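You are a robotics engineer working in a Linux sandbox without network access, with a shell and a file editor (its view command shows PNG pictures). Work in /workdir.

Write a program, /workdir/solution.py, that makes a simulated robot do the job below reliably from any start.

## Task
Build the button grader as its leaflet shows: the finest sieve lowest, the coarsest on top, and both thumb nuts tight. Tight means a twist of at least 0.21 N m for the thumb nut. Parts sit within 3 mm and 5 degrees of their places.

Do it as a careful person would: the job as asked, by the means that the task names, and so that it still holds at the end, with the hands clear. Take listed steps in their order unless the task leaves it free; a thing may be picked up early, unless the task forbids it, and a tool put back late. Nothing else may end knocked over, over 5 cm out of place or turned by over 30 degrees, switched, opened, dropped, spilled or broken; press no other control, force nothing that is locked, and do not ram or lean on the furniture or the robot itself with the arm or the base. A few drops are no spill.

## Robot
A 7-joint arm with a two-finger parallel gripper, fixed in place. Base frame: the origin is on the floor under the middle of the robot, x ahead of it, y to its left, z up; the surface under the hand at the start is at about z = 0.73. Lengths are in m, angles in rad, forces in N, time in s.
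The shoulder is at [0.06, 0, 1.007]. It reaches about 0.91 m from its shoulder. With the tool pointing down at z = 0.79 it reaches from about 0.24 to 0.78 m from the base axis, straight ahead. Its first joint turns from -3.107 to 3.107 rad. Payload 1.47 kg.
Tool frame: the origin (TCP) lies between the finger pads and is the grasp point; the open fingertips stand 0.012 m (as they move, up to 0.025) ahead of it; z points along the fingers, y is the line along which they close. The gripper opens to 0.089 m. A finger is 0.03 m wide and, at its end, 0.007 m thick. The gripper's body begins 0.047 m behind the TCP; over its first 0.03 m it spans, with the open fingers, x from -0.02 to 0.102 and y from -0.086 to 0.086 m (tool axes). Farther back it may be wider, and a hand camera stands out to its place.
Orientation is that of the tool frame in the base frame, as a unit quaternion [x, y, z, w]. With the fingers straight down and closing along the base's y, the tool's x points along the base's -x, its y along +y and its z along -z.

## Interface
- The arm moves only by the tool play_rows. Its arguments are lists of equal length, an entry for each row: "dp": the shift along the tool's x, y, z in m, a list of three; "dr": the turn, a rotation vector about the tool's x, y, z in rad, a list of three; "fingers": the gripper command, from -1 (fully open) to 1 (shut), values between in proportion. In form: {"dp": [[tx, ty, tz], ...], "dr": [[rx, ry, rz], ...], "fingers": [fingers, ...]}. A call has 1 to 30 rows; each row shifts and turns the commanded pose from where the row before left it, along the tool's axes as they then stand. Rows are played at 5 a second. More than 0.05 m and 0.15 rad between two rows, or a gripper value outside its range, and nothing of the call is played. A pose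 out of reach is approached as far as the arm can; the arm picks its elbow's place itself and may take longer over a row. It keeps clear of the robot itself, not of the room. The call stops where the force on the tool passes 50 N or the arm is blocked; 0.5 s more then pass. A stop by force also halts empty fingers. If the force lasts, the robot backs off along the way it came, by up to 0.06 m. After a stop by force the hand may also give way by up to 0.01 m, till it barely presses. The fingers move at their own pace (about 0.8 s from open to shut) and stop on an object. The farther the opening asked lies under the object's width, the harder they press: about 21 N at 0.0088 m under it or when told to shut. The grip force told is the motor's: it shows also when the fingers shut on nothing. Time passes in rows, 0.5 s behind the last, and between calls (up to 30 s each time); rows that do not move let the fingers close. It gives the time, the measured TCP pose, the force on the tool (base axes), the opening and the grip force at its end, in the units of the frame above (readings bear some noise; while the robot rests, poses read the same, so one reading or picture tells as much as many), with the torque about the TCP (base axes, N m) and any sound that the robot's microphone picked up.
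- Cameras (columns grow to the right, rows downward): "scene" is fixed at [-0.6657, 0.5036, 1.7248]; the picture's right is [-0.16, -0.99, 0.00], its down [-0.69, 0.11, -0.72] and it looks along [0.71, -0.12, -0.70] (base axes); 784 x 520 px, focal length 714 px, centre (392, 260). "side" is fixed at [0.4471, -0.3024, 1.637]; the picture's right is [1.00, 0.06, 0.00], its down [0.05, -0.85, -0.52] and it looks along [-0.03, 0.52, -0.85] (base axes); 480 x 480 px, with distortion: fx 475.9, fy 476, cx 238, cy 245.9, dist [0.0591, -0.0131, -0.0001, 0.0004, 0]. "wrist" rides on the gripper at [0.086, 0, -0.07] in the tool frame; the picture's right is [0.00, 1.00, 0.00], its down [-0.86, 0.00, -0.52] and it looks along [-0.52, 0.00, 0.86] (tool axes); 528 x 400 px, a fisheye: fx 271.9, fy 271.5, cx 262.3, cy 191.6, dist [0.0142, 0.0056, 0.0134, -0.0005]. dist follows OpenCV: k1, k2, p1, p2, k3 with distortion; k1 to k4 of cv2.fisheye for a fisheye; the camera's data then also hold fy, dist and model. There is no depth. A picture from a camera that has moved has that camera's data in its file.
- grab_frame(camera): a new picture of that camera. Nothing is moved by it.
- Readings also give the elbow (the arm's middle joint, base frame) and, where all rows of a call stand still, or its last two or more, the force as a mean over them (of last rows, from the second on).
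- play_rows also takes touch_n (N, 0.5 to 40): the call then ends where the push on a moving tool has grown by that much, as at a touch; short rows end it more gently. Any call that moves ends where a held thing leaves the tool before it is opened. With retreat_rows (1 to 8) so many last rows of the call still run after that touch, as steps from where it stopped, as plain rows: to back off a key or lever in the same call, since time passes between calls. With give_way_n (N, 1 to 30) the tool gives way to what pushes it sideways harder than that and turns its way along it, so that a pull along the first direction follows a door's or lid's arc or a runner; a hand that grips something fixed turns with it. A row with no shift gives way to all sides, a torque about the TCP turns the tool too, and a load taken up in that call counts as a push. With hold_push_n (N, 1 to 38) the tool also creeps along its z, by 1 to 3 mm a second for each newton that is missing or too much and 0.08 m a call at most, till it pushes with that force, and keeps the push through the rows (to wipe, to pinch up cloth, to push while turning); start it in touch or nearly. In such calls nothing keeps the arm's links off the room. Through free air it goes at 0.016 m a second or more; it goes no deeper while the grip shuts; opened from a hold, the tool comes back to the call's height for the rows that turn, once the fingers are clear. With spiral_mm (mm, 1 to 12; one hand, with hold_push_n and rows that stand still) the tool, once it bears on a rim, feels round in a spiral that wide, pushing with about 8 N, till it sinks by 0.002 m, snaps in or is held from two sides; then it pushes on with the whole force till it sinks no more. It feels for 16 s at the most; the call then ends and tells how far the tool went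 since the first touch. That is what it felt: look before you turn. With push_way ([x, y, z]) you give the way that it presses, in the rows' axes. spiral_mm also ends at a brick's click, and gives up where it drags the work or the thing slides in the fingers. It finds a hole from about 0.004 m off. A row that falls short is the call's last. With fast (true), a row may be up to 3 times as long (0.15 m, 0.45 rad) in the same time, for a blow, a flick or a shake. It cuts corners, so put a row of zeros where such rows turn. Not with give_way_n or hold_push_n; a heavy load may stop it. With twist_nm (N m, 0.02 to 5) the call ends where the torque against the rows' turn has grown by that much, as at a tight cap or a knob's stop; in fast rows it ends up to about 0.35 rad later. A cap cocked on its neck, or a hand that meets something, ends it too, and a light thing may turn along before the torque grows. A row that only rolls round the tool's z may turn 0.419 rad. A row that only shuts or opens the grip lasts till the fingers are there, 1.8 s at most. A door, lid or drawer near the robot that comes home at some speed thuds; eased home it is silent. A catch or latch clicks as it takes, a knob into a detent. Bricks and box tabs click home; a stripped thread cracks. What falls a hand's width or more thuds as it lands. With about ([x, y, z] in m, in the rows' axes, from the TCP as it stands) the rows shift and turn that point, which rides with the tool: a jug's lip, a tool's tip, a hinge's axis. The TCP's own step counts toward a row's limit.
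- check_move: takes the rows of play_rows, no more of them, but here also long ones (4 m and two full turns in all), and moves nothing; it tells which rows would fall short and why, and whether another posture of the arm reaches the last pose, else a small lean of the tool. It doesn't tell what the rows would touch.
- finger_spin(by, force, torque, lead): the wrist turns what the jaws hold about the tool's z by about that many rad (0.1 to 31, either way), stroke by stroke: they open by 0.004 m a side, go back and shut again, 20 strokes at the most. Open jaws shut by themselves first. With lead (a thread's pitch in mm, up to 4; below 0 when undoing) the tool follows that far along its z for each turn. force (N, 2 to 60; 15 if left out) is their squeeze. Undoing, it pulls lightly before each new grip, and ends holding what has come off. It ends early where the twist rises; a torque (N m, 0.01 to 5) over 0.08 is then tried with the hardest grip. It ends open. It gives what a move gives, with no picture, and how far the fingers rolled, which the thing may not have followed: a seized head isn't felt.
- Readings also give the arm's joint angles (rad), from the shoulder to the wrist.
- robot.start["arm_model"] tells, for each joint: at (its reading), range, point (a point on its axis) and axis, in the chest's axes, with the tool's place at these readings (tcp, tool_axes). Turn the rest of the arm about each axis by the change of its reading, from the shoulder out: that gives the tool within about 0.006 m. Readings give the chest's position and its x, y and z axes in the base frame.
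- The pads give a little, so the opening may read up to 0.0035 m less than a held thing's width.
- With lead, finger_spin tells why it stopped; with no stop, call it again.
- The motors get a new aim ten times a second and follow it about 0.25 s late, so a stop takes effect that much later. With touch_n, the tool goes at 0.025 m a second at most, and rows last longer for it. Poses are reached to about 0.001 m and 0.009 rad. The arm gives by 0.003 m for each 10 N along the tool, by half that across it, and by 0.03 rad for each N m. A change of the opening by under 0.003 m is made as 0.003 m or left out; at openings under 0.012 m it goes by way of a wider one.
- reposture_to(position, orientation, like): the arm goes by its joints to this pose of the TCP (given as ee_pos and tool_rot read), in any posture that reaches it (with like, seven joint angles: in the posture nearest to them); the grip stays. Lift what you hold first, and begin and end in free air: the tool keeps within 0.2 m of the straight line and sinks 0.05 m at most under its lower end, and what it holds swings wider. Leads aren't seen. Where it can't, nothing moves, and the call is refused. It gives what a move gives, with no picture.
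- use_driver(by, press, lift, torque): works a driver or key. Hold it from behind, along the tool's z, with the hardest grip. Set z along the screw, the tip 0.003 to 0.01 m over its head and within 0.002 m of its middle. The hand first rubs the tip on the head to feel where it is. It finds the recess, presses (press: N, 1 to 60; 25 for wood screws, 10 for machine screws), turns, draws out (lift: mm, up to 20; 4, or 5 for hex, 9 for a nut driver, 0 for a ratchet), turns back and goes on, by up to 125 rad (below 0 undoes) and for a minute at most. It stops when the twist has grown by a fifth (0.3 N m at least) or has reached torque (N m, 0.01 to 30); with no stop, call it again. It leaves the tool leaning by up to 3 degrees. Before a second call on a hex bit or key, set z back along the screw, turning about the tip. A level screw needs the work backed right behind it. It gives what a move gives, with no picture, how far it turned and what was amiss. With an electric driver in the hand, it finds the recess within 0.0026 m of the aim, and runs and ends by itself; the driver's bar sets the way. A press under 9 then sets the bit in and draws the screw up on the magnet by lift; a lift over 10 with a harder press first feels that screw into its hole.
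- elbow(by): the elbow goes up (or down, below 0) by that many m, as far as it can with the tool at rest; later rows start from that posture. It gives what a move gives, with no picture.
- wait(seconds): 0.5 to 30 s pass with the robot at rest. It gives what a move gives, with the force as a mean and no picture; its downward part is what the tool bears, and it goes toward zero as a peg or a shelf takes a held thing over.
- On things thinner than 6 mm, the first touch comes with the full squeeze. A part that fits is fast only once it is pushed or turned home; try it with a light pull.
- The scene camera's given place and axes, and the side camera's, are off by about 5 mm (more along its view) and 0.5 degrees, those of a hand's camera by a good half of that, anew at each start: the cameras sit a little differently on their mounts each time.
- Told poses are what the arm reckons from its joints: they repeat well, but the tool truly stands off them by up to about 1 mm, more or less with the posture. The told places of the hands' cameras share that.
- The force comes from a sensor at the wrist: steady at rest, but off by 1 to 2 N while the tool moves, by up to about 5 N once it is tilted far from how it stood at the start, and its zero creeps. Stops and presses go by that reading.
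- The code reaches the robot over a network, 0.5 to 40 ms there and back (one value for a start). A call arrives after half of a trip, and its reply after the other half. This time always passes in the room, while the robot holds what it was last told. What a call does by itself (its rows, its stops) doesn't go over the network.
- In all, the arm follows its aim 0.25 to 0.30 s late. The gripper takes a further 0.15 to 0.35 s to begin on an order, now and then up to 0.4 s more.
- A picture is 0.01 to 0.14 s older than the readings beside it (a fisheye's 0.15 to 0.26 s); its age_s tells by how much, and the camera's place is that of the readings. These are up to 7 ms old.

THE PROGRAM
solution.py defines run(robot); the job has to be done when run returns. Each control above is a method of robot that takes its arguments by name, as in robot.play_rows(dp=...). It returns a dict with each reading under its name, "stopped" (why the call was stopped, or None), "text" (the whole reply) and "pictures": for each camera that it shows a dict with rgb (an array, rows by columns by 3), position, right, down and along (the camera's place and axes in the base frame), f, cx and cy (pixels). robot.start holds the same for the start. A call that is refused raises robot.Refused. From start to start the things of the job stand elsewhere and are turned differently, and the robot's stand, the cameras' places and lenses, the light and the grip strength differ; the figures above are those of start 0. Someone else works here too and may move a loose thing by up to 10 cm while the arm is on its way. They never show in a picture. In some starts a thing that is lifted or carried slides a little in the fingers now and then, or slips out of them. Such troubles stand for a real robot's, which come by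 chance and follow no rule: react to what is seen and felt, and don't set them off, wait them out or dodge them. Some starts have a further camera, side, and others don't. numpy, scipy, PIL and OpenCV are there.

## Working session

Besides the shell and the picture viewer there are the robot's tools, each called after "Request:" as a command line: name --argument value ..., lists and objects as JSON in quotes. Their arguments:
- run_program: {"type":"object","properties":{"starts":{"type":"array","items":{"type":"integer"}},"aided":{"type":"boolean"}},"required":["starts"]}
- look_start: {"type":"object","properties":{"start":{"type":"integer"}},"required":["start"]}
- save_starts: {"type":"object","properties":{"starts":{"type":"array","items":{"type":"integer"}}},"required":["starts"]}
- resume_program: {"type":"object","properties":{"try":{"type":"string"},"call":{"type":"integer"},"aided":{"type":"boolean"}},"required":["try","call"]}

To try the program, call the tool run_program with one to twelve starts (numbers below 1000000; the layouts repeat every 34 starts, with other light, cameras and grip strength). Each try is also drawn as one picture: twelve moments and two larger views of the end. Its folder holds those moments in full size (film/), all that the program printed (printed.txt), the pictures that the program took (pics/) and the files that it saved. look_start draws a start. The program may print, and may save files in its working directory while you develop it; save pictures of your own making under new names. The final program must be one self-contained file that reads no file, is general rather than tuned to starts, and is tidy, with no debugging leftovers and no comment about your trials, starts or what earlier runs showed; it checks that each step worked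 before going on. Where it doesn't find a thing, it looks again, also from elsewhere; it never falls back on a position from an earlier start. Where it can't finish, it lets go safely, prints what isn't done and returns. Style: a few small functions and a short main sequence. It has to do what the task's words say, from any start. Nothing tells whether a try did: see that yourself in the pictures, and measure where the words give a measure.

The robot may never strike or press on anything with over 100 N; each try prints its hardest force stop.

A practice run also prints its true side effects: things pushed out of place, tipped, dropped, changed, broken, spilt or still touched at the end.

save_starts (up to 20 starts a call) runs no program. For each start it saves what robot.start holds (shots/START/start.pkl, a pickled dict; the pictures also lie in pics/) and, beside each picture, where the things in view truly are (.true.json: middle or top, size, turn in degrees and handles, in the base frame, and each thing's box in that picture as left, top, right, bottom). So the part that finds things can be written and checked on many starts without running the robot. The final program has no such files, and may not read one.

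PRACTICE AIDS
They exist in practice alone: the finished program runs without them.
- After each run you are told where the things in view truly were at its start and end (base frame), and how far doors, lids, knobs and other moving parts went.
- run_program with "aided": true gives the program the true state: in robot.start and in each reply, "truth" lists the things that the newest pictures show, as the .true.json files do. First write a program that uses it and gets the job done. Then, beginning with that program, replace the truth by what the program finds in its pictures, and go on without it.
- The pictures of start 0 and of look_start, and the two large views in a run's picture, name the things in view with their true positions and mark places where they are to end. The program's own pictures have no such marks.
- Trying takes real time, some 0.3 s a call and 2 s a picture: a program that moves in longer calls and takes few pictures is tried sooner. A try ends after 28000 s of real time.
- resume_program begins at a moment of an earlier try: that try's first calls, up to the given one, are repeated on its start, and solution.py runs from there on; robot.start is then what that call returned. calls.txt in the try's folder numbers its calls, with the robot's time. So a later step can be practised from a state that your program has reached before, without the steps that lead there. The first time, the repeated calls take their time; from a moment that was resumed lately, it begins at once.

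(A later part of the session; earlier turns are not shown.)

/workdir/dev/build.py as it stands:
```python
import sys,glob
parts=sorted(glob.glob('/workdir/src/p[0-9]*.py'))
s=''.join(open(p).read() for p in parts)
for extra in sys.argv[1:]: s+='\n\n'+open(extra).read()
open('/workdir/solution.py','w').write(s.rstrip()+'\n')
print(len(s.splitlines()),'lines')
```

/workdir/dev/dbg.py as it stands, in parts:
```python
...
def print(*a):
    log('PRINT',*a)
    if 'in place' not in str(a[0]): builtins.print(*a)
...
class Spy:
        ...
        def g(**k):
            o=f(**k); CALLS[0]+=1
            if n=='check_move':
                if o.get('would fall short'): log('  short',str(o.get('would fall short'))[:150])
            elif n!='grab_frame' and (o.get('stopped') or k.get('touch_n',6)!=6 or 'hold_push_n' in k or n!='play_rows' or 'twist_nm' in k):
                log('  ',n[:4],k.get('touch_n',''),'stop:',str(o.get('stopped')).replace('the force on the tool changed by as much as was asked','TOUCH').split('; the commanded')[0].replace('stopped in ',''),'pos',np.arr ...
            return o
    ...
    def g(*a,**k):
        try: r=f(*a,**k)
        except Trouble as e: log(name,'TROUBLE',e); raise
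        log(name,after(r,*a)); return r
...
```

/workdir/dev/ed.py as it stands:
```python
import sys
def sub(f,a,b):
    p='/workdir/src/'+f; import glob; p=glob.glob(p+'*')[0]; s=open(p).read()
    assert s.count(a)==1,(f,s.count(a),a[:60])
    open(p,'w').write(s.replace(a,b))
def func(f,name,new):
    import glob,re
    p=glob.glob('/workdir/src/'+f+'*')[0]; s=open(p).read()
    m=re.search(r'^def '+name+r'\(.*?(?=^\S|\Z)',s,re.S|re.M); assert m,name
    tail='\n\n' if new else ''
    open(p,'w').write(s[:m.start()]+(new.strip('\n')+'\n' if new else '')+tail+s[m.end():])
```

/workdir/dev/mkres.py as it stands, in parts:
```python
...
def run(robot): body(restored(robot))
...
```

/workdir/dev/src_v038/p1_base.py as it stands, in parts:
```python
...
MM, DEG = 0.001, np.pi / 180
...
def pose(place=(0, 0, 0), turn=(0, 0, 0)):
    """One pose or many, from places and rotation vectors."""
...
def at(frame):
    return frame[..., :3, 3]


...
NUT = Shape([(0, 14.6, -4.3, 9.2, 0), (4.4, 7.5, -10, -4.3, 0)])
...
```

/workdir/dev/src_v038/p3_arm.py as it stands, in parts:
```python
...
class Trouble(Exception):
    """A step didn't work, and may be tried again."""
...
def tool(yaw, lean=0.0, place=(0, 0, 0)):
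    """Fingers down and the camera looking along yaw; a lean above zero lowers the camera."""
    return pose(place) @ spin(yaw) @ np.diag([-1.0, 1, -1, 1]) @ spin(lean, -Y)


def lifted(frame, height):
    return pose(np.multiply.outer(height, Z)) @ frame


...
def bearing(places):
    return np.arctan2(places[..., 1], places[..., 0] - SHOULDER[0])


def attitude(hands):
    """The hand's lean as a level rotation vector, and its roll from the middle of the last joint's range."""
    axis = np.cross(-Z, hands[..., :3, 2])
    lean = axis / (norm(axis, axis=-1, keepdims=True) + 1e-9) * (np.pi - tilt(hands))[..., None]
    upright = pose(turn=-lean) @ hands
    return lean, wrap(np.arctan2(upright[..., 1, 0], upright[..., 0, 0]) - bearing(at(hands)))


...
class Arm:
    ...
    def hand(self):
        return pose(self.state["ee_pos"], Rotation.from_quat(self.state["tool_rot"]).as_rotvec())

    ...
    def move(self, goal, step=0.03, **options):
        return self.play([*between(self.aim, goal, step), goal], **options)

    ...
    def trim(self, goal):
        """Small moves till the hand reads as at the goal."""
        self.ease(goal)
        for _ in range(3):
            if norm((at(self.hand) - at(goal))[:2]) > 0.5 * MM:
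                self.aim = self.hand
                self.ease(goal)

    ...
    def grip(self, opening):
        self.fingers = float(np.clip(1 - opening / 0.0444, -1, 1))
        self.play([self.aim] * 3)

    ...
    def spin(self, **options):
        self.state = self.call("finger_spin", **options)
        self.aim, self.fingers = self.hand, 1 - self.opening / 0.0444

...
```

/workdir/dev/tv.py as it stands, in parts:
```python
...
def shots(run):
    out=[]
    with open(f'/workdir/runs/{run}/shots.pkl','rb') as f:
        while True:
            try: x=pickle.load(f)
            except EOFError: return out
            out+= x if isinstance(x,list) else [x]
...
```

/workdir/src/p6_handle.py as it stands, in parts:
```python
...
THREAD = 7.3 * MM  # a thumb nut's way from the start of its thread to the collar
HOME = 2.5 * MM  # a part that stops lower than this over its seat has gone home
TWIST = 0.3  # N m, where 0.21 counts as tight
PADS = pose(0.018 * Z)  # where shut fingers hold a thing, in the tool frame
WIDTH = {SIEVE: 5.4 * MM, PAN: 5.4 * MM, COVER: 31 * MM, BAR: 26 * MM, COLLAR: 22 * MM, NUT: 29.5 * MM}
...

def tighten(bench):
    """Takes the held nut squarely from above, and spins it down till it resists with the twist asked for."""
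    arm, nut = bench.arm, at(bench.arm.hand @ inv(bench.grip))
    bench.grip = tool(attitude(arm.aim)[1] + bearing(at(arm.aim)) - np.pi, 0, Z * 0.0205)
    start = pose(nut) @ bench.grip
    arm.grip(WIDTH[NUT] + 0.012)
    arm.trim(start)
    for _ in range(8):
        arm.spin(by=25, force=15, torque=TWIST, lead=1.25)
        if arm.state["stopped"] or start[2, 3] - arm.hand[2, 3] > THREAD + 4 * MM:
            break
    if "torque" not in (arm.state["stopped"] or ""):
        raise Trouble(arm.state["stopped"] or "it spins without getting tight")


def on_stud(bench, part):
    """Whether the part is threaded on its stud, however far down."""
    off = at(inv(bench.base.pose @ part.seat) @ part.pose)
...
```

Request:
resume_program --try "045_start221" --call 658 --aided true

```text
start 221: the program ran to its end; ended at 1601 s after 89 calls; force stops 0; side effects: none; picture: runs/047_start221/film.png
truly, at the start (base frame, m): catch pan middle [0.813, 0.042, 0.753], turned -30.0 degrees; blue sieve middle [0.245, 0.327, 0.753], turned 43.0 degrees; green sieve middle [0.643, 0.17, 0.753], turned -45.0 degrees; yellow sieve middle [0.286, 0.527, 0.753], turned -45.0 degrees; orange sieve middle [0.541, 0.067, 0.753], turned -45.0 degrees; red sieve middle [0.382, 0.431, 0.753], turned -45.0 degrees; sieve cover middle [0.137, 0.447, 0.753], turned -106.0 degrees; clamp bar middle [0.385, 0.173, 0.758], turned -45.0 degrees; spacer collar middle [0.708, -0.087, 0.747], turned 28.0 degrees; spacer collar middle [0.654, 0.045, 0.747], turned -9.0 degrees; thumb nut middle [0.742, 0.13, 0.749], turned -93.0 degrees; thumb nut middle [0.612, -0.095, 0.749], turned -59.0 degrees; grader base middle [0.495, 0.283, 0.846], turned -45.0 degrees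; grader board middle [0.46, 0.247, 0.74], turned -45.0 degrees; button grader leaflet middle [0.662, 0.481, 0.863], turned -38.0 degrees
truly, at the end (base frame, m): catch pan middle [0.495, 0.284, 0.769], turned 22.0 degrees; blue sieve middle [0.495, 0.283, 0.79], turned -44.0 degrees; green sieve middle [0.495, 0.283, 0.811], turned -45.0 degrees; yellow sieve middle [0.495, 0.283, 0.832], turned -45.0 degrees; orange sieve middle [0.496, 0.283, 0.853], turned -45.0 degrees; red sieve middle [0.496, 0.283, 0.874], turned -45.0 degrees; sieve cover middle [0.495, 0.283, 0.895], turned -154.0 degrees; clamp bar middle [0.495, 0.283, 0.917], turned -45.0 degrees; spacer collar middle [0.443, 0.336, 0.932], turned 71.0 degrees; spacer collar middle [0.547, 0.231, 0.932], turned 11.0 degrees; thumb nut middle [0.443, 0.335, 0.95], turned -87.0 degrees; thumb nut middle [0.547, 0.23, 0.95], turned -39.0 degrees; grader base middle [0.495, 0.283, 0.846], turned -45.0 degrees; grader board middle [0.46, 0.247, 0.74], turned -45.0 degrees; button grader leaflet middle [0.662, 0.481, 0.863], turned -38.0 degrees
right thumb nut m0 0.03 -36/-0.02 -36/-0.01 -36/-0.08 -36/-0.01 -36/0.07 -36/0.16 -36/0.13 -36/0.21 -36/0.22 -36/0.12 -36/0.26 -36/0.23 -37/0.21 -37/0.22 -37/0.23 -37/0.15 -37/0.23 -38/0.33 -38/0.34 -38/0.31 -39/0.32 -39/0.25 -39/0.28 -39/0.25 -39/0.22 -39/0.21 -39/0.20 -39/0.17 -39/0.13 -39/0.09 -39/0.08 -39/0.04 -39/0.13 -39/0.19 -39/0.33
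left thumb nut m0 0.03 -84/0.06 -84/0.10 -84/0.11 -84/0.07 -84/0.03 -84/0.01 -84/0.02 -84/-0.06 -84/0.04 -84/-0.04 -84/-0.03 -84/0.02 -84/0.11 -84/0.08 -84/0.17 -84/0.15 -84/0.22 -84/0.31 -85/0.32 -85/0.37 -85/0.40 -86/0.29 -86/0.25 -86/0.26 -86/0.26 -87/0.16 -87/0.22 -87/0.04 -87/0.20 -87/0.15 -87/0.08 -87/0.07 -87/0.05 -87/-0.01 -87/-0.04
placed 12 calls 89 pics 0 cpu 1 t 1601.2
```

Request:
resume_program --try "045_start222" --call 649 --aided true

```text
start 222: the program ran to its end; ended at 1565 s after 90 calls; force stops 0; side effects: none; picture: runs/048_start222/film.png
truly, at the start (base frame, m): catch pan middle [0.799, 0.215, 0.753], turned 154.0 degrees; blue sieve middle [0.264, 0.382, 0.753], turned -81.0 degrees; green sieve middle [0.679, 0.276, 0.753], turned -45.0 degrees; yellow sieve middle [0.322, 0.633, 0.753], turned -45.0 degrees; orange sieve middle [0.576, 0.173, 0.753], turned -45.0 degrees; red sieve middle [0.417, 0.537, 0.753], turned -45.0 degrees; sieve cover middle [0.158, 0.515, 0.753], turned -179.0 degrees; clamp bar middle [0.421, 0.279, 0.758], turned -45.0 degrees; spacer collar middle [0.641, -0.008, 0.747], turned 47.0 degrees; spacer collar middle [0.697, -0.017, 0.747], turned -88.0 degrees; thumb nut middle [0.663, 0.078, 0.749], turned -140.0 degrees; thumb nut middle [0.768, 0.058, 0.749], turned -17.0 degrees; grader base middle [0.53, 0.389, 0.846], turned -45.0 degrees; grader board middle [0.495, 0.354, 0.74], turned -45.0 degrees
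truly, at the end (base frame, m): catch pan middle [0.531, 0.39, 0.769], turned 136.0 degrees; blue sieve middle [0.531, 0.39, 0.79], turned -45.0 degrees; green sieve middle [0.53, 0.389, 0.811], turned -45.0 degrees; yellow sieve middle [0.531, 0.389, 0.832], turned -45.0 degrees; orange sieve middle [0.531, 0.388, 0.853], turned -45.0 degrees; red sieve middle [0.53, 0.389, 0.874], turned -45.0 degrees; sieve cover middle [0.53, 0.389, 0.895], turned -33.0 degrees; clamp bar middle [0.53, 0.39, 0.917], turned -45.0 degrees; spacer collar middle [0.478, 0.441, 0.932], turned 92.0 degrees; spacer collar middle [0.583, 0.336, 0.932], turned -59.0 degrees; thumb nut middle [0.478, 0.441, 0.95], turned -138.0 degrees; thumb nut middle [0.583, 0.336, 0.95], turned -7.0 degrees; grader base middle [0.53, 0.389, 0.846], turned -45.0 degrees; grader board middle [0.495, 0.354, 0.74], turned -45.0 degrees; button grader leaflet middle [0.758, 0.56, 0.863], turned -35.0 degrees
right thumb nut m0 0.01 -5/-0.08 -5/0.05 -5/0.04 -5/0.08 -5/0.02 -5/0.07 -5/0.01 -5/0.04 -5/0.04 -5/0.04 -5/0.01 -5/0.00 -5/-0.02 -5/-0.06 -5/-0.12 -5/-0.04 -5/-0.04 -5/0.12 -5/0.21 -5/0.30 -6/0.24 -6/0.29 -6/0.22 -6/0.24 -7/0.26 -7/0.19 -7/0.15 -7/0.17 -7/0.14 -7/0.17 -7/0.12 -7/0.06 -7/0.01 -7/0.00 -7/-0.04
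left thumb nut m0 0.0 -135/-0.01 -135/0.00 -135/-0.05 -135/-0.08 -135/0.05 -135/0.10 -135/0.10 -135/0.18 -135/0.20 -135/0.23 -135/0.22 -135/0.17 -135/0.25 -135/0.32 -136/0.30 -136/0.11 -136/0.22 -136/0.31 -136/0.26 -137/0.22 -137/0.29 -137/0.17 -137/0.15 -137/0.17 -137/0.16 -137/0.16 -137/0.14 -137/0.13 -137/0.10 -137/0.04 -137/-0.01 -137/-0.01 -137/0.11 -137/0.19 -138/0.25
placed 12 calls 90 pics 0 cpu 1 t 1565.2
```

```bash
cd /workdir/dev; cat > tq2.py <<'EOF'
def body(b):
    arm=b.arm
    for p in b.parts: p.placed=True
    for p in b.parts[-2:]:
        arm.move(lifted(arm.aim,.03))
        c=at(b.base.pose@p.seat); h=tool(bearing(c)+np.pi+0.3,0,c+Z*0.0205)
        arm.grip(.05); arm.move(lifted(h,.04)); g=arm.robot.grab_frame(camera='wrist')
        t=min([x for x in g['truth'] if x['name']=='thumb nut'],key=lambda x:norm(x['centre']-c)); h[:2,3]=t['centre'][:2]
        arm.trim(h); out=[t['yaw']]
        for T in (.21,.25,.3,.35,.4,.45,.55,.8):
            t0=arm.state['time_s']; arm.spin(by=1.5,force=15,torque=T,lead=1.25)
            t=min([x for x in arm.state['truth'] if x['name']=='thumb nut'],key=lambda x:norm(x['centre']-c))
            out.append('\n  T%.2f yaw %d %s %s %.0fs'%(T,t['yaw'],arm.state['stopped'],arm.state.get('sound') or '',arm.state['time_s']-t0))
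        builtins.print(p.name,*out); arm.grip(.05); arm.move(lifted(arm.aim,.03))
    builtins.print(arm.state['text'][:10])
EOF
python - <<'EOF'
from tv import *
import subprocess
a=[f'{r}:{len(shots(r))-1}' for r in ('045_start218','045_start221','045_start222')]; subprocess.run(['python','mkres.py','tq2.py',*a])
EOF
```

```text
1363 lines
045_start218 call 596
045_start221 call 658
045_start222 call 649
```

Request:
resume_program --try "045_start221" --call 658 --aided true

```text
start 221: the program ran to its end; ended at 1732 s after 32 calls; force stops 0; side effects: none; picture: runs/049_start221/film.png
truly, at the start (base frame, m): catch pan middle [0.813, 0.042, 0.753], turned -30.0 degrees; blue sieve middle [0.245, 0.327, 0.753], turned 43.0 degrees; green sieve middle [0.643, 0.17, 0.753], turned -45.0 degrees; yellow sieve middle [0.286, 0.527, 0.753], turned -45.0 degrees; orange sieve middle [0.541, 0.067, 0.753], turned -45.0 degrees; red sieve middle [0.382, 0.431, 0.753], turned -45.0 degrees; sieve cover middle [0.137, 0.447, 0.753], turned -106.0 degrees; clamp bar middle [0.385, 0.173, 0.758], turned -45.0 degrees; spacer collar middle [0.708, -0.087, 0.747], turned 28.0 degrees; spacer collar middle [0.654, 0.045, 0.747], turned -9.0 degrees; thumb nut middle [0.742, 0.13, 0.749], turned -93.0 degrees; thumb nut middle [0.612, -0.095, 0.749], turned -59.0 degrees; grader base middle [0.495, 0.283, 0.846], turned -45.0 degrees; grader board middle [0.46, 0.247, 0.74], turned -45.0 degrees; button grader leaflet middle [0.662, 0.481, 0.863], turned -38.0 degrees
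truly, at the end (base frame, m): catch pan middle [0.495, 0.284, 0.769], turned 22.0 degrees; blue sieve middle [0.495, 0.283, 0.79], turned -44.0 degrees; green sieve middle [0.495, 0.283, 0.811], turned -45.0 degrees; yellow sieve middle [0.495, 0.283, 0.832], turned -45.0 degrees; orange sieve middle [0.496, 0.283, 0.853], turned -45.0 degrees; red sieve middle [0.496, 0.283, 0.874], turned -45.0 degrees; sieve cover middle [0.495, 0.283, 0.895], turned -154.0 degrees; clamp bar middle [0.495, 0.282, 0.917], turned -45.0 degrees; spacer collar middle [0.443, 0.335, 0.932], turned 71.0 degrees; spacer collar middle [0.547, 0.23, 0.932], turned 11.0 degrees; thumb nut middle [0.443, 0.335, 0.95], turned -87.0 degrees; thumb nut middle [0.547, 0.23, 0.95], turned -38.0 degrees; grader base middle [0.495, 0.283, 0.846], turned -45.0 degrees; grader board middle [0.46, 0.247, 0.74], turned -45.0 degrees; button grader leaflet middle [0.662, 0.481, 0.863], turned -38.0 degrees
right thumb nut -36.0 
  T0.21 yaw -36 the twist at the wrist rose to the torque asked for  13s 
  T0.25 yaw -36 the twist at the wrist rose to the torque asked for  12s 
  T0.30 yaw -36 the twist at the wrist rose to the torque asked for  13s 
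  T0.35 yaw -36 the twist at the wrist rose to the torque asked for  12s 
  T0.40 yaw -37 None  9s 
  T0.45 yaw -38 None  15s 
  T0.55 yaw -38 None  15s 
  T0.80 yaw -38 None  15s
left thumb nut -84.0 
  T0.21 yaw -84 the twist at the wrist rose to the torque asked for  13s 
  T0.25 yaw -84 the twist at the wrist rose to the torque asked for  12s 
  T0.30 yaw -84 the twist at the wrist rose to the torque asked for  13s 
  T0.35 yaw -85 the twist at the wrist rose to the torque asked for  12s 
  T0.40 yaw -85 None  9s 
  T0.45 yaw -86 None  16s 
  T0.55 yaw -86 None  16s 
  T0.80 yaw -87 None  22s
time_s: 17
placed 12 calls 32 pics 0 cpu 0 t 1732.4
```

Request:
resume_program --try "045_start222" --call 649 --aided true

```text
start 222: the program ran to its end; ended at 1739 s after 34 calls; force stops 0; side effects: none; picture: runs/050_start222/film.png
truly, at the start (base frame, m): catch pan middle [0.799, 0.215, 0.753], turned 154.0 degrees; blue sieve middle [0.264, 0.382, 0.753], turned -81.0 degrees; green sieve middle [0.679, 0.276, 0.753], turned -45.0 degrees; yellow sieve middle [0.322, 0.633, 0.753], turned -45.0 degrees; orange sieve middle [0.576, 0.173, 0.753], turned -45.0 degrees; red sieve middle [0.417, 0.537, 0.753], turned -45.0 degrees; sieve cover middle [0.158, 0.515, 0.753], turned -179.0 degrees; clamp bar middle [0.421, 0.279, 0.758], turned -45.0 degrees; spacer collar middle [0.641, -0.008, 0.747], turned 47.0 degrees; spacer collar middle [0.697, -0.017, 0.747], turned -88.0 degrees; thumb nut middle [0.663, 0.078, 0.749], turned -140.0 degrees; thumb nut middle [0.768, 0.058, 0.749], turned -17.0 degrees; grader base middle [0.53, 0.389, 0.846], turned -45.0 degrees; grader board middle [0.495, 0.354, 0.74], turned -45.0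 degrees
truly, at the end (base frame, m): catch pan middle [0.531, 0.39, 0.769], turned 136.0 degrees; blue sieve middle [0.531, 0.39, 0.79], turned -45.0 degrees; green sieve middle [0.53, 0.389, 0.811], turned -45.0 degrees; yellow sieve middle [0.531, 0.389, 0.832], turned -45.0 degrees; orange sieve middle [0.531, 0.389, 0.853], turned -45.0 degrees; red sieve middle [0.53, 0.39, 0.874], turned -45.0 degrees; sieve cover middle [0.53, 0.389, 0.895], turned -33.0 degrees; clamp bar middle [0.53, 0.39, 0.917], turned -45.0 degrees; spacer collar middle [0.478, 0.441, 0.932], turned 91.0 degrees; spacer collar middle [0.583, 0.336, 0.932], turned -59.0 degrees; thumb nut middle [0.478, 0.441, 0.95], turned -137.0 degrees; thumb nut middle [0.583, 0.336, 0.95], turned -8.0 degrees; grader base middle [0.53, 0.389, 0.846], turned -45.0 degrees; grader board middle [0.495, 0.354, 0.74], turned -45.0 degrees; button grader leaflet middle [0.758, 0.56, 0.863], turned -35.0 degrees
right thumb nut -5.0 
  T0.21 yaw -5 the twist at the wrist rose to the torque asked for  13s 
  T0.25 yaw -5 the twist at the wrist rose to the torque asked for  12s 
  T0.30 yaw -6 None  9s 
  T0.35 yaw -6 the twist at the wrist rose to the torque asked for  12s 
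  T0.40 yaw -6 None  16s 
  T0.45 yaw -7 None  14s 
  T0.55 yaw -7 None  22s 
  T0.80 yaw -8 None  15s
left thumb nut -135.0 
  T0.21 yaw -135 the twist at the wrist rose to the torque asked for  13s 
  T0.25 yaw -135 the twist at the wrist rose to the torque asked for  12s 
  T0.30 yaw -135 None  8s 
  T0.35 yaw -136 None  25s 
  T0.40 yaw -136 None  22s 
  T0.45 yaw -137 None  23s 
  T0.55 yaw -137 None  23s 
  T0.80 yaw -137 None  14s
time_s: 17
placed 12 calls 34 pics 0 cpu 0 t 1739.3
```

```bash
cd /workdir/dev; python - <<'EOF'
from ed import *
func('p6','tighten','''
def tighten(bench):
    """Takes the held nut squarely from above, spins it down, gives it a last firm turn and proves that it holds the twist."""
    arm, nut = bench.arm, at(bench.arm.hand @ inv(bench.grip))
    bench.grip = tool(attitude(arm.aim)[1] + bearing(at(arm.aim)) - np.pi, 0, Z * 0.0205)
    start = pose(nut) @ bench.grip
    arm.grip(WIDTH[NUT] + 0.012)
    arm.trim(start)
    for _ in range(8):
        arm.spin(by=25, torque=1.4 * TIGHT, lead=1.25)
        if arm.state["stopped"] or start[2, 3] - arm.hand[2, 3] > THREAD + 4 * MM:
            break
    arm.spin(by=3, torque=1.7 * TIGHT)
    arm.spin(by=3, torque=1.2 * TIGHT, lead=1.25)
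    if "torque" not in (arm.state["stopped"] or ""):
        raise Trouble(arm.state["stopped"] or "it turns without getting tight")
''')
sub('p6','TWIST = 0.3  # N m, where 0.21 counts as tight','TIGHT = 0.21  # N m')
EOF
python build.py dbg.py
```

```text
1337 lines
```

Request:
run_program --starts '[240,241,243,244,246,249]' --aided true

```text
start 240: the program ran to its end; ended at 1186 s after 476 calls; force stops 0; side effects: none; picture: runs/051_start240/film.png
truly, at the start (base frame, m): catch pan middle [0.832, 0.256, 0.752], turned -106.0 degrees; blue sieve middle [0.229, 0.423, 0.753], turned -122.0 degrees; green sieve middle [0.643, 0.311, 0.753], turned -45.0 degrees; yellow sieve middle [0.286, 0.668, 0.753], turned -45.0 degrees; orange sieve middle [0.503, 0.178, 0.753], turned -126.0 degrees; red sieve middle [0.382, 0.573, 0.753], turned -45.0 degrees; sieve cover middle [0.127, 0.566, 0.753], turned 3.0 degrees; clamp bar middle [0.385, 0.315, 0.758], turned -45.0 degrees; spacer collar middle [0.665, 0.011, 0.747], turned -21.0 degrees; spacer collar middle [0.604, 0.211, 0.747], turned -146.0 degrees; thumb nut middle [0.563, 0.106, 0.749], turned 147.0 degrees; thumb nut middle [0.786, 0.154, 0.749], turned 114.0 degrees; grader base middle [0.495, 0.424, 0.846], turned -45.0 degrees; grader board middle [0.46, 0.389, 0.74], turned -45.0 degrees
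truly, at the end (base frame, m): catch pan middle [0.495, 0.425, 0.769], turned -111.0 degrees; blue sieve middle [0.495, 0.424, 0.79], turned -44.0 degrees; green sieve middle [0.495, 0.425, 0.811], turned -45.0 degrees; yellow sieve middle [0.495, 0.425, 0.832], turned -45.0 degrees; orange sieve middle [0.495, 0.425, 0.853], turned -45.0 degrees; red sieve middle [0.495, 0.425, 0.874], turned -45.0 degrees; sieve cover middle [0.495, 0.424, 0.895], turned -41.0 degrees; clamp bar middle [0.494, 0.425, 0.917], turned -44.0 degrees; spacer collar middle [0.548, 0.372, 0.932], turned 15.0 degrees; spacer collar middle [0.443, 0.476, 0.932], turned -106.0 degrees; thumb nut middle [0.442, 0.476, 0.95], turned 156.0 degrees; thumb nut middle [0.547, 0.372, 0.95], turned 123.0 degrees; grader base middle [0.495, 0.424, 0.846], turned -45.0 degrees; grader board middle [0.46, 0.389, 0.74], turned -45.0 degrees; button grader leaflet middle [0.72, 0.589, 0.863], turned -40.0 degrees
right collar: the fingers didn't get it
placed 12 calls 476 pics 99 cpu 129 t 1185.7

start 241: the program ran to its end; ended at 1295 s after 499 calls; force stops 0; side effects: none; picture: runs/051_start241/film.png
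truly, at the start (base frame, m): catch pan middle [0.781, 0.164, 0.752], turned -100.0 degrees; blue sieve middle [0.234, 0.333, 0.753], turned 131.0 degrees; green sieve middle [0.608, 0.205, 0.753], turned -45.0 degrees; yellow sieve middle [0.251, 0.562, 0.753], turned -45.0 degrees; orange sieve middle [0.506, 0.103, 0.753], turned -45.0 degrees; red sieve middle [0.346, 0.467, 0.753], turned -45.0 degrees; sieve cover middle [0.126, 0.427, 0.753], turned 78.0 degrees; clamp bar middle [0.35, 0.209, 0.758], turned -45.0 degrees; spacer collar middle [0.689, 0.074, 0.747], turned 87.0 degrees; spacer collar middle [0.772, -0.006, 0.738], turned -167.0 degrees; thumb nut middle [0.583, -0.015, 0.749], turned -98.0 degrees; thumb nut middle [0.738, 0.049, 0.749], turned 119.0 degrees; grader board middle [0.424, 0.283, 0.74], turned -45.0 degrees; grader base middle [0.46, 0.318, 0.846], turned -45.0 degrees
truly, at the end (base frame, m): catch pan middle [0.46, 0.318, 0.769], turned -101.0 degrees; blue sieve middle [0.46, 0.318, 0.79], turned -45.0 degrees; green sieve middle [0.46, 0.319, 0.811], turned -45.0 degrees; yellow sieve middle [0.459, 0.318, 0.832], turned -45.0 degrees; orange sieve middle [0.459, 0.318, 0.853], turned -45.0 degrees; red sieve middle [0.459, 0.318, 0.874], turned -45.0 degrees; sieve cover middle [0.46, 0.318, 0.895], turned 47.0 degrees; clamp bar middle [0.46, 0.318, 0.917], turned -45.0 degrees; spacer collar middle [0.407, 0.37, 0.932], turned 129.0 degrees; spacer collar middle [0.511, 0.266, 0.932], turned -94.0 degrees; thumb nut middle [0.512, 0.266, 0.95], turned -94.0 degrees; thumb nut middle [0.407, 0.37, 0.95], turned 142.0 degrees; grader base middle [0.46, 0.318, 0.846], turned -45.0 degrees; grader board middle [0.424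, 0.283, 0.74], turned -45.0 degrees; button grader leaflet middle [0.608, 0.548, 0.863], turned -36.0 degrees
catch pan: it isn't where it was seen; looking again
yellow sieve: stopped in row 8: the held thing left the tool; the commanded pose is now the measured one
placed 12 calls 499 pics 107 cpu 149 t 1294.8

start 243: the program ran to its end; ended at 1224 s after 482 calls; force stops 0; side effects: none; picture: runs/051_start243/film.png
truly, at the start (base frame, m): catch pan middle [0.576, -0.396, 0.753], turned 15.0 degrees; blue sieve middle [0.35, 0.12, 0.753], turned 82.0 degrees; green sieve middle [0.525, -0.235, 0.753], turned -90.0 degrees; yellow sieve middle [0.525, 0.27, 0.753], turned -90.0 degrees; orange sieve middle [0.364, -0.244, 0.753], turned -170.0 degrees; red sieve middle [0.525, 0.135, 0.753], turned -90.0 degrees; sieve cover middle [0.38, 0.27, 0.753], turned -90.0 degrees; clamp bar middle [0.345, -0.05, 0.758], turned -90.0 degrees; spacer collar middle [0.377, -0.455, 0.747], turned -150.0 degrees; spacer collar middle [0.469, -0.493, 0.738], turned -154.0 degrees; thumb nut middle [0.31, -0.457, 0.749], turned 92.0 degrees; thumb nut middle [0.427, -0.393, 0.749], turned -175.0 degrees; grader base middle [0.5, -0.05, 0.846], turned -90.0 degrees; grader board middle [0.45, -0.05, 0.74], turned -90.0 degrees
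truly, at the end (base frame, m): catch pan middle [0.501, -0.05, 0.769], turned -32.0 degrees; blue sieve middle [0.501, -0.05, 0.79], turned -90.0 degrees; green sieve middle [0.501, -0.051, 0.811], turned -89.0 degrees; yellow sieve middle [0.501, -0.05, 0.832], turned -91.0 degrees; orange sieve middle [0.501, -0.05, 0.853], turned -90.0 degrees; red sieve middle [0.501, -0.05, 0.874], turned -89.0 degrees; sieve cover middle [0.501, -0.051, 0.895], turned -135.0 degrees; clamp bar middle [0.501, -0.05, 0.917], turned -90.0 degrees; spacer collar middle [0.5, -0.124, 0.932], turned -108.0 degrees; spacer collar middle [0.5, 0.024, 0.932], turned -76.0 degrees; thumb nut middle [0.5, -0.124, 0.95], turned 116.0 degrees; thumb nut middle [0.5, 0.024, 0.95], turned -157.0 degrees; grader base middle [0.5, -0.05, 0.846], turned -90.0 degrees; grader board middle [0.45, -0.05, 0.74], turned -90.0 degrees; button grader leaflet middle [0.779, -0.029, 0.863], turned -74.0 degrees
yellow sieve: the fingers met something
placed 12 calls 482 pics 103 cpu 133 t 1224.0

start 244: the program ran to its end; ended at 1249 s after 498 calls; force stops 0; side effects: none; picture: runs/051_start244/film.png
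truly, at the start (base frame, m): catch pan middle [0.74, 0.192, 0.753], turned 164.0 degrees; blue sieve middle [0.161, 0.407, 0.753], turned -117.0 degrees; green sieve middle [0.573, 0.311, 0.753], turned -45.0 degrees; yellow sieve middle [0.216, 0.668, 0.753], turned -45.0 degrees; orange sieve middle [0.47, 0.209, 0.753], turned -45.0 degrees; red sieve middle [0.311, 0.573, 0.753], turned -45.0 degrees; sieve cover middle [0.097, 0.573, 0.753], turned 57.0 degrees; clamp bar middle [0.315, 0.315, 0.758], turned -45.0 degrees; spacer collar middle [0.647, 0.142, 0.747], turned -34.0 degrees; spacer collar middle [0.539, 0.126, 0.747], turned -82.0 degrees; thumb nut middle [0.584, -0.006, 0.749], turned 56.0 degrees; thumb nut middle [0.521, 0.074, 0.749], turned 39.0 degrees; grader base middle [0.424, 0.424, 0.846], turned -45.0 degrees; grader board middle [0.389, 0.389, 0.74], turned -45.0 degrees
truly, at the end (base frame, m): catch pan middle [0.425, 0.425, 0.769], turned 103.0 degrees; blue sieve middle [0.425, 0.425, 0.79], turned -45.0 degrees; green sieve middle [0.425, 0.425, 0.811], turned -45.0 degrees; yellow sieve middle [0.425, 0.425, 0.832], turned -45.0 degrees; orange sieve middle [0.425, 0.425, 0.853], turned -45.0 degrees; red sieve middle [0.424, 0.425, 0.874], turned -45.0 degrees; sieve cover middle [0.425, 0.425, 0.895], turned 11.0 degrees; clamp bar middle [0.425, 0.424, 0.917], turned -46.0 degrees; spacer collar middle [0.476, 0.372, 0.932], turned -2.0 degrees; spacer collar middle [0.372, 0.477, 0.932], turned -71.0 degrees; thumb nut middle [0.477, 0.372, 0.95], turned 119.0 degrees; thumb nut middle [0.372, 0.477, 0.95], turned 66.0 degrees; grader base middle [0.424, 0.424, 0.846], turned -45.0 degrees; grader board middle [0.389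, 0.389, 0.74], turned -45.0 degrees; button grader leaflet middle [0.664, 0.556, 0.863], turned -38.0 degrees
right thumb nut: the fingers met something
left thumb nut: stopped in row 5: the held thing left the tool; the commanded pose is now the measured one
placed 12 calls 498 pics 107 cpu 142 t 1248.7

start 246: the program ran to its end; ended at 1291 s after 528 calls; force stops 0; side effects: none; picture: runs/051_start246/film.png
truly, at the start (base frame, m): catch pan middle [0.739, 0.216, 0.753], turned -45.0 degrees; blue sieve middle [0.263, 0.467, 0.753], turned 145.0 degrees; green sieve middle [0.643, 0.311, 0.753], turned -45.0 degrees; yellow sieve middle [0.286, 0.668, 0.753], turned -45.0 degrees; orange sieve middle [0.525, 0.186, 0.753], turned -19.0 degrees; red sieve middle [0.382, 0.573, 0.753], turned -45.0 degrees; sieve cover middle [0.104, 0.566, 0.753], turned -5.0 degrees; clamp bar middle [0.385, 0.315, 0.758], turned -45.0 degrees; spacer collar middle [0.591, 0.113, 0.747], turned -91.0 degrees; spacer collar middle [0.758, 0.051, 0.738], turned 9.0 degrees; thumb nut middle [0.633, 0.037, 0.749], turned -6.0 degrees; thumb nut middle [0.773, 0.129, 0.749], turned 82.0 degrees
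truly, at the end (base frame, m): catch pan middle [0.495, 0.423, 0.769], turned -134.0 degrees; blue sieve middle [0.495, 0.425, 0.79], turned -45.0 degrees; green sieve middle [0.495, 0.424, 0.811], turned -45.0 degrees; yellow sieve middle [0.495, 0.424, 0.832], turned -45.0 degrees; orange sieve middle [0.495, 0.424, 0.853], turned -45.0 degrees; red sieve middle [0.495, 0.424, 0.874], turned -44.0 degrees; sieve cover middle [0.495, 0.425, 0.895], turned -50.0 degrees; clamp bar middle [0.494, 0.424, 0.917], turned -45.0 degrees; spacer collar middle [0.443, 0.476, 0.932], turned -60.0 degrees; spacer collar middle [0.548, 0.372, 0.932], turned 87.0 degrees; thumb nut middle [0.443, 0.476, 0.95], turned 15.0 degrees; thumb nut middle [0.547, 0.372, 0.95], turned 71.0 degrees; grader base middle [0.495, 0.424, 0.846], turned -45.0 degrees; grader board middle [0.46, 0.389, 0.74], turned -45.0 degrees; button grader leaflet middle [0.674, 0.638, 0.863], turned -46.0 degrees
catch pan: it sits askew in the fingers
placed 12 calls 528 pics 105 cpu 138 t 1291.0

start 249: the program ran to its end; ended at 1258 s after 503 calls; force stops 0; side effects: none; picture: runs/051_start249/film.png
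truly, at the start (base frame, m): catch pan middle [0.69, -0.056, 0.752], turned -43.0 degrees; blue sieve middle [0.302, 0.408, 0.753], turned 141.0 degrees; green sieve middle [0.679, 0.276, 0.753], turned -45.0 degrees; yellow sieve middle [0.322, 0.633, 0.753], turned -45.0 degrees; orange sieve middle [0.517, 0.128, 0.753], turned 5.0 degrees; red sieve middle [0.417, 0.537, 0.753], turned -45.0 degrees; sieve cover middle [0.183, 0.548, 0.753], turned 62.0 degrees; clamp bar middle [0.421, 0.279, 0.758], turned -45.0 degrees; spacer collar middle [0.759, 0.045, 0.747], turned 16.0 degrees; spacer collar middle [0.826, 0.264, 0.742], turned -162.0 degrees; thumb nut middle [0.649, 0.156, 0.749], turned 52.0 degrees; thumb nut middle [0.706, 0.063, 0.749], turned 118.0 degrees; grader board middle [0.495, 0.354, 0.74], turned -45.0 degrees; grader base middle [0.53, 0.389, 0.846], turned -45.0 degrees
truly, at the end (base frame, m): catch pan middle [0.531, 0.389, 0.769], turned 97.0 degrees; blue sieve middle [0.531, 0.389, 0.79], turned -45.0 degrees; green sieve middle [0.531, 0.39, 0.811], turned -45.0 degrees; yellow sieve middle [0.531, 0.389, 0.832], turned -46.0 degrees; orange sieve middle [0.531, 0.389, 0.853], turned -45.0 degrees; red sieve middle [0.531, 0.389, 0.874], turned -45.0 degrees; sieve cover middle [0.53, 0.389, 0.895], turned 31.0 degrees; clamp bar middle [0.531, 0.39, 0.917], turned -45.0 degrees; spacer collar middle [0.583, 0.337, 0.932], turned 46.0 degrees; spacer collar middle [0.478, 0.441, 0.932], turned 145.0 degrees; thumb nut middle [0.478, 0.441, 0.95], turned 63.0 degrees; thumb nut middle [0.583, 0.337, 0.95], turned 126.0 degrees; grader base middle [0.53, 0.389, 0.846], turned -45.0 degrees; grader board middle [0.495,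 0.354, 0.74], turned -45.0 degrees; button grader leaflet middle [0.666, 0.626, 0.863], turned -56.0 degrees
catch pan: the fingers didn't get it
placed 12 calls 503 pics 107 cpu 141 t 1257.9
```

```bash
cd /workdir; ls; ls dev; wc -l src/*.py; cat dev/lg.sh; cat dev/build.py
```

```text
dev
pics
runs
shots
solution.py
src
start0
a.png
aided1.py
all.txt
b.png
b1.py
b2.py
b3.py
build.py
c.png
c1.py
dbg.py
drag1.py
drop.py
e1.py
e2.py
ed.py
fix0.npy
g1.py
g1b.py
g2.py
g3.py
gather.py
geo.py
joints.pkl
lab.pkl
lg.sh
lib0.py
lib1.py
light.npy
mesh.pkl
mkres.py
mont.py
next1.py
o1.txt
o2.txt
probe.py
q1.py
q2.py
q3.py
q4.py
q5.py
q6.py
q7.py
q8.py
q9.py
qs.py
r1.py
r2.py
r3.py
r4.py
r5.py
r6.py
r7.py
r8.py
r9.py
res_tmp.py
s1.py
s2.py
s3.py
sc0.png
sc12.png
sc18.png
sc24.png
sc30.png
sc6.png
sets.py
solution_v038.py
src_v038
stats.py
t1.py
t2.py
t3.py
t4.py
t5.py
t6.py
tq.py
tq2.py
tv.py
tw.py
u1.py
u10.py
u11.py
u12.py
u13.py
u14.py
u15.py
u16.py
u17.py
u18.py
u2.py
u3.py
u4.py
u5.py
u6.py
u6a.txt
u6b.txt
u7.py
u8.py
u9.py
v1.py
v2.py
v3.py
v4.py
v5.py
x1.py
x2.py
x3.py
  143 src/p1_base.py
  226 src/p2_vision.py
  179 src/p3_arm.py
  136 src/p4_world.py
  228 src/p5_find.py
  355 src/p6_handle.py
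 1267 total
#!/bin/bash
# lg.sh RUN [pattern-from] : condensed log
grep -v "find_grader\|label_turn\|recover\|in place\|     q " /workdir/runs/$1/log.txt | sed 's/  */ /g; s/\[ /[/g' | cut -c1-${W:-190} | awk -v p="${2:-.}" '$0~p{f=1} f' | head -${N:-70}
import sys,glob
parts=sorted(glob.glob('/workdir/src/p[0-9]*.py'))
s=''.join(open(p).read() for p in parts)
for extra in sys.argv[1:]: s+='\n\n'+open(extra).read()
open('/workdir/solution.py','w').write(s.rstrip()+'\n')
print(len(s.splitlines()),'lines')
```

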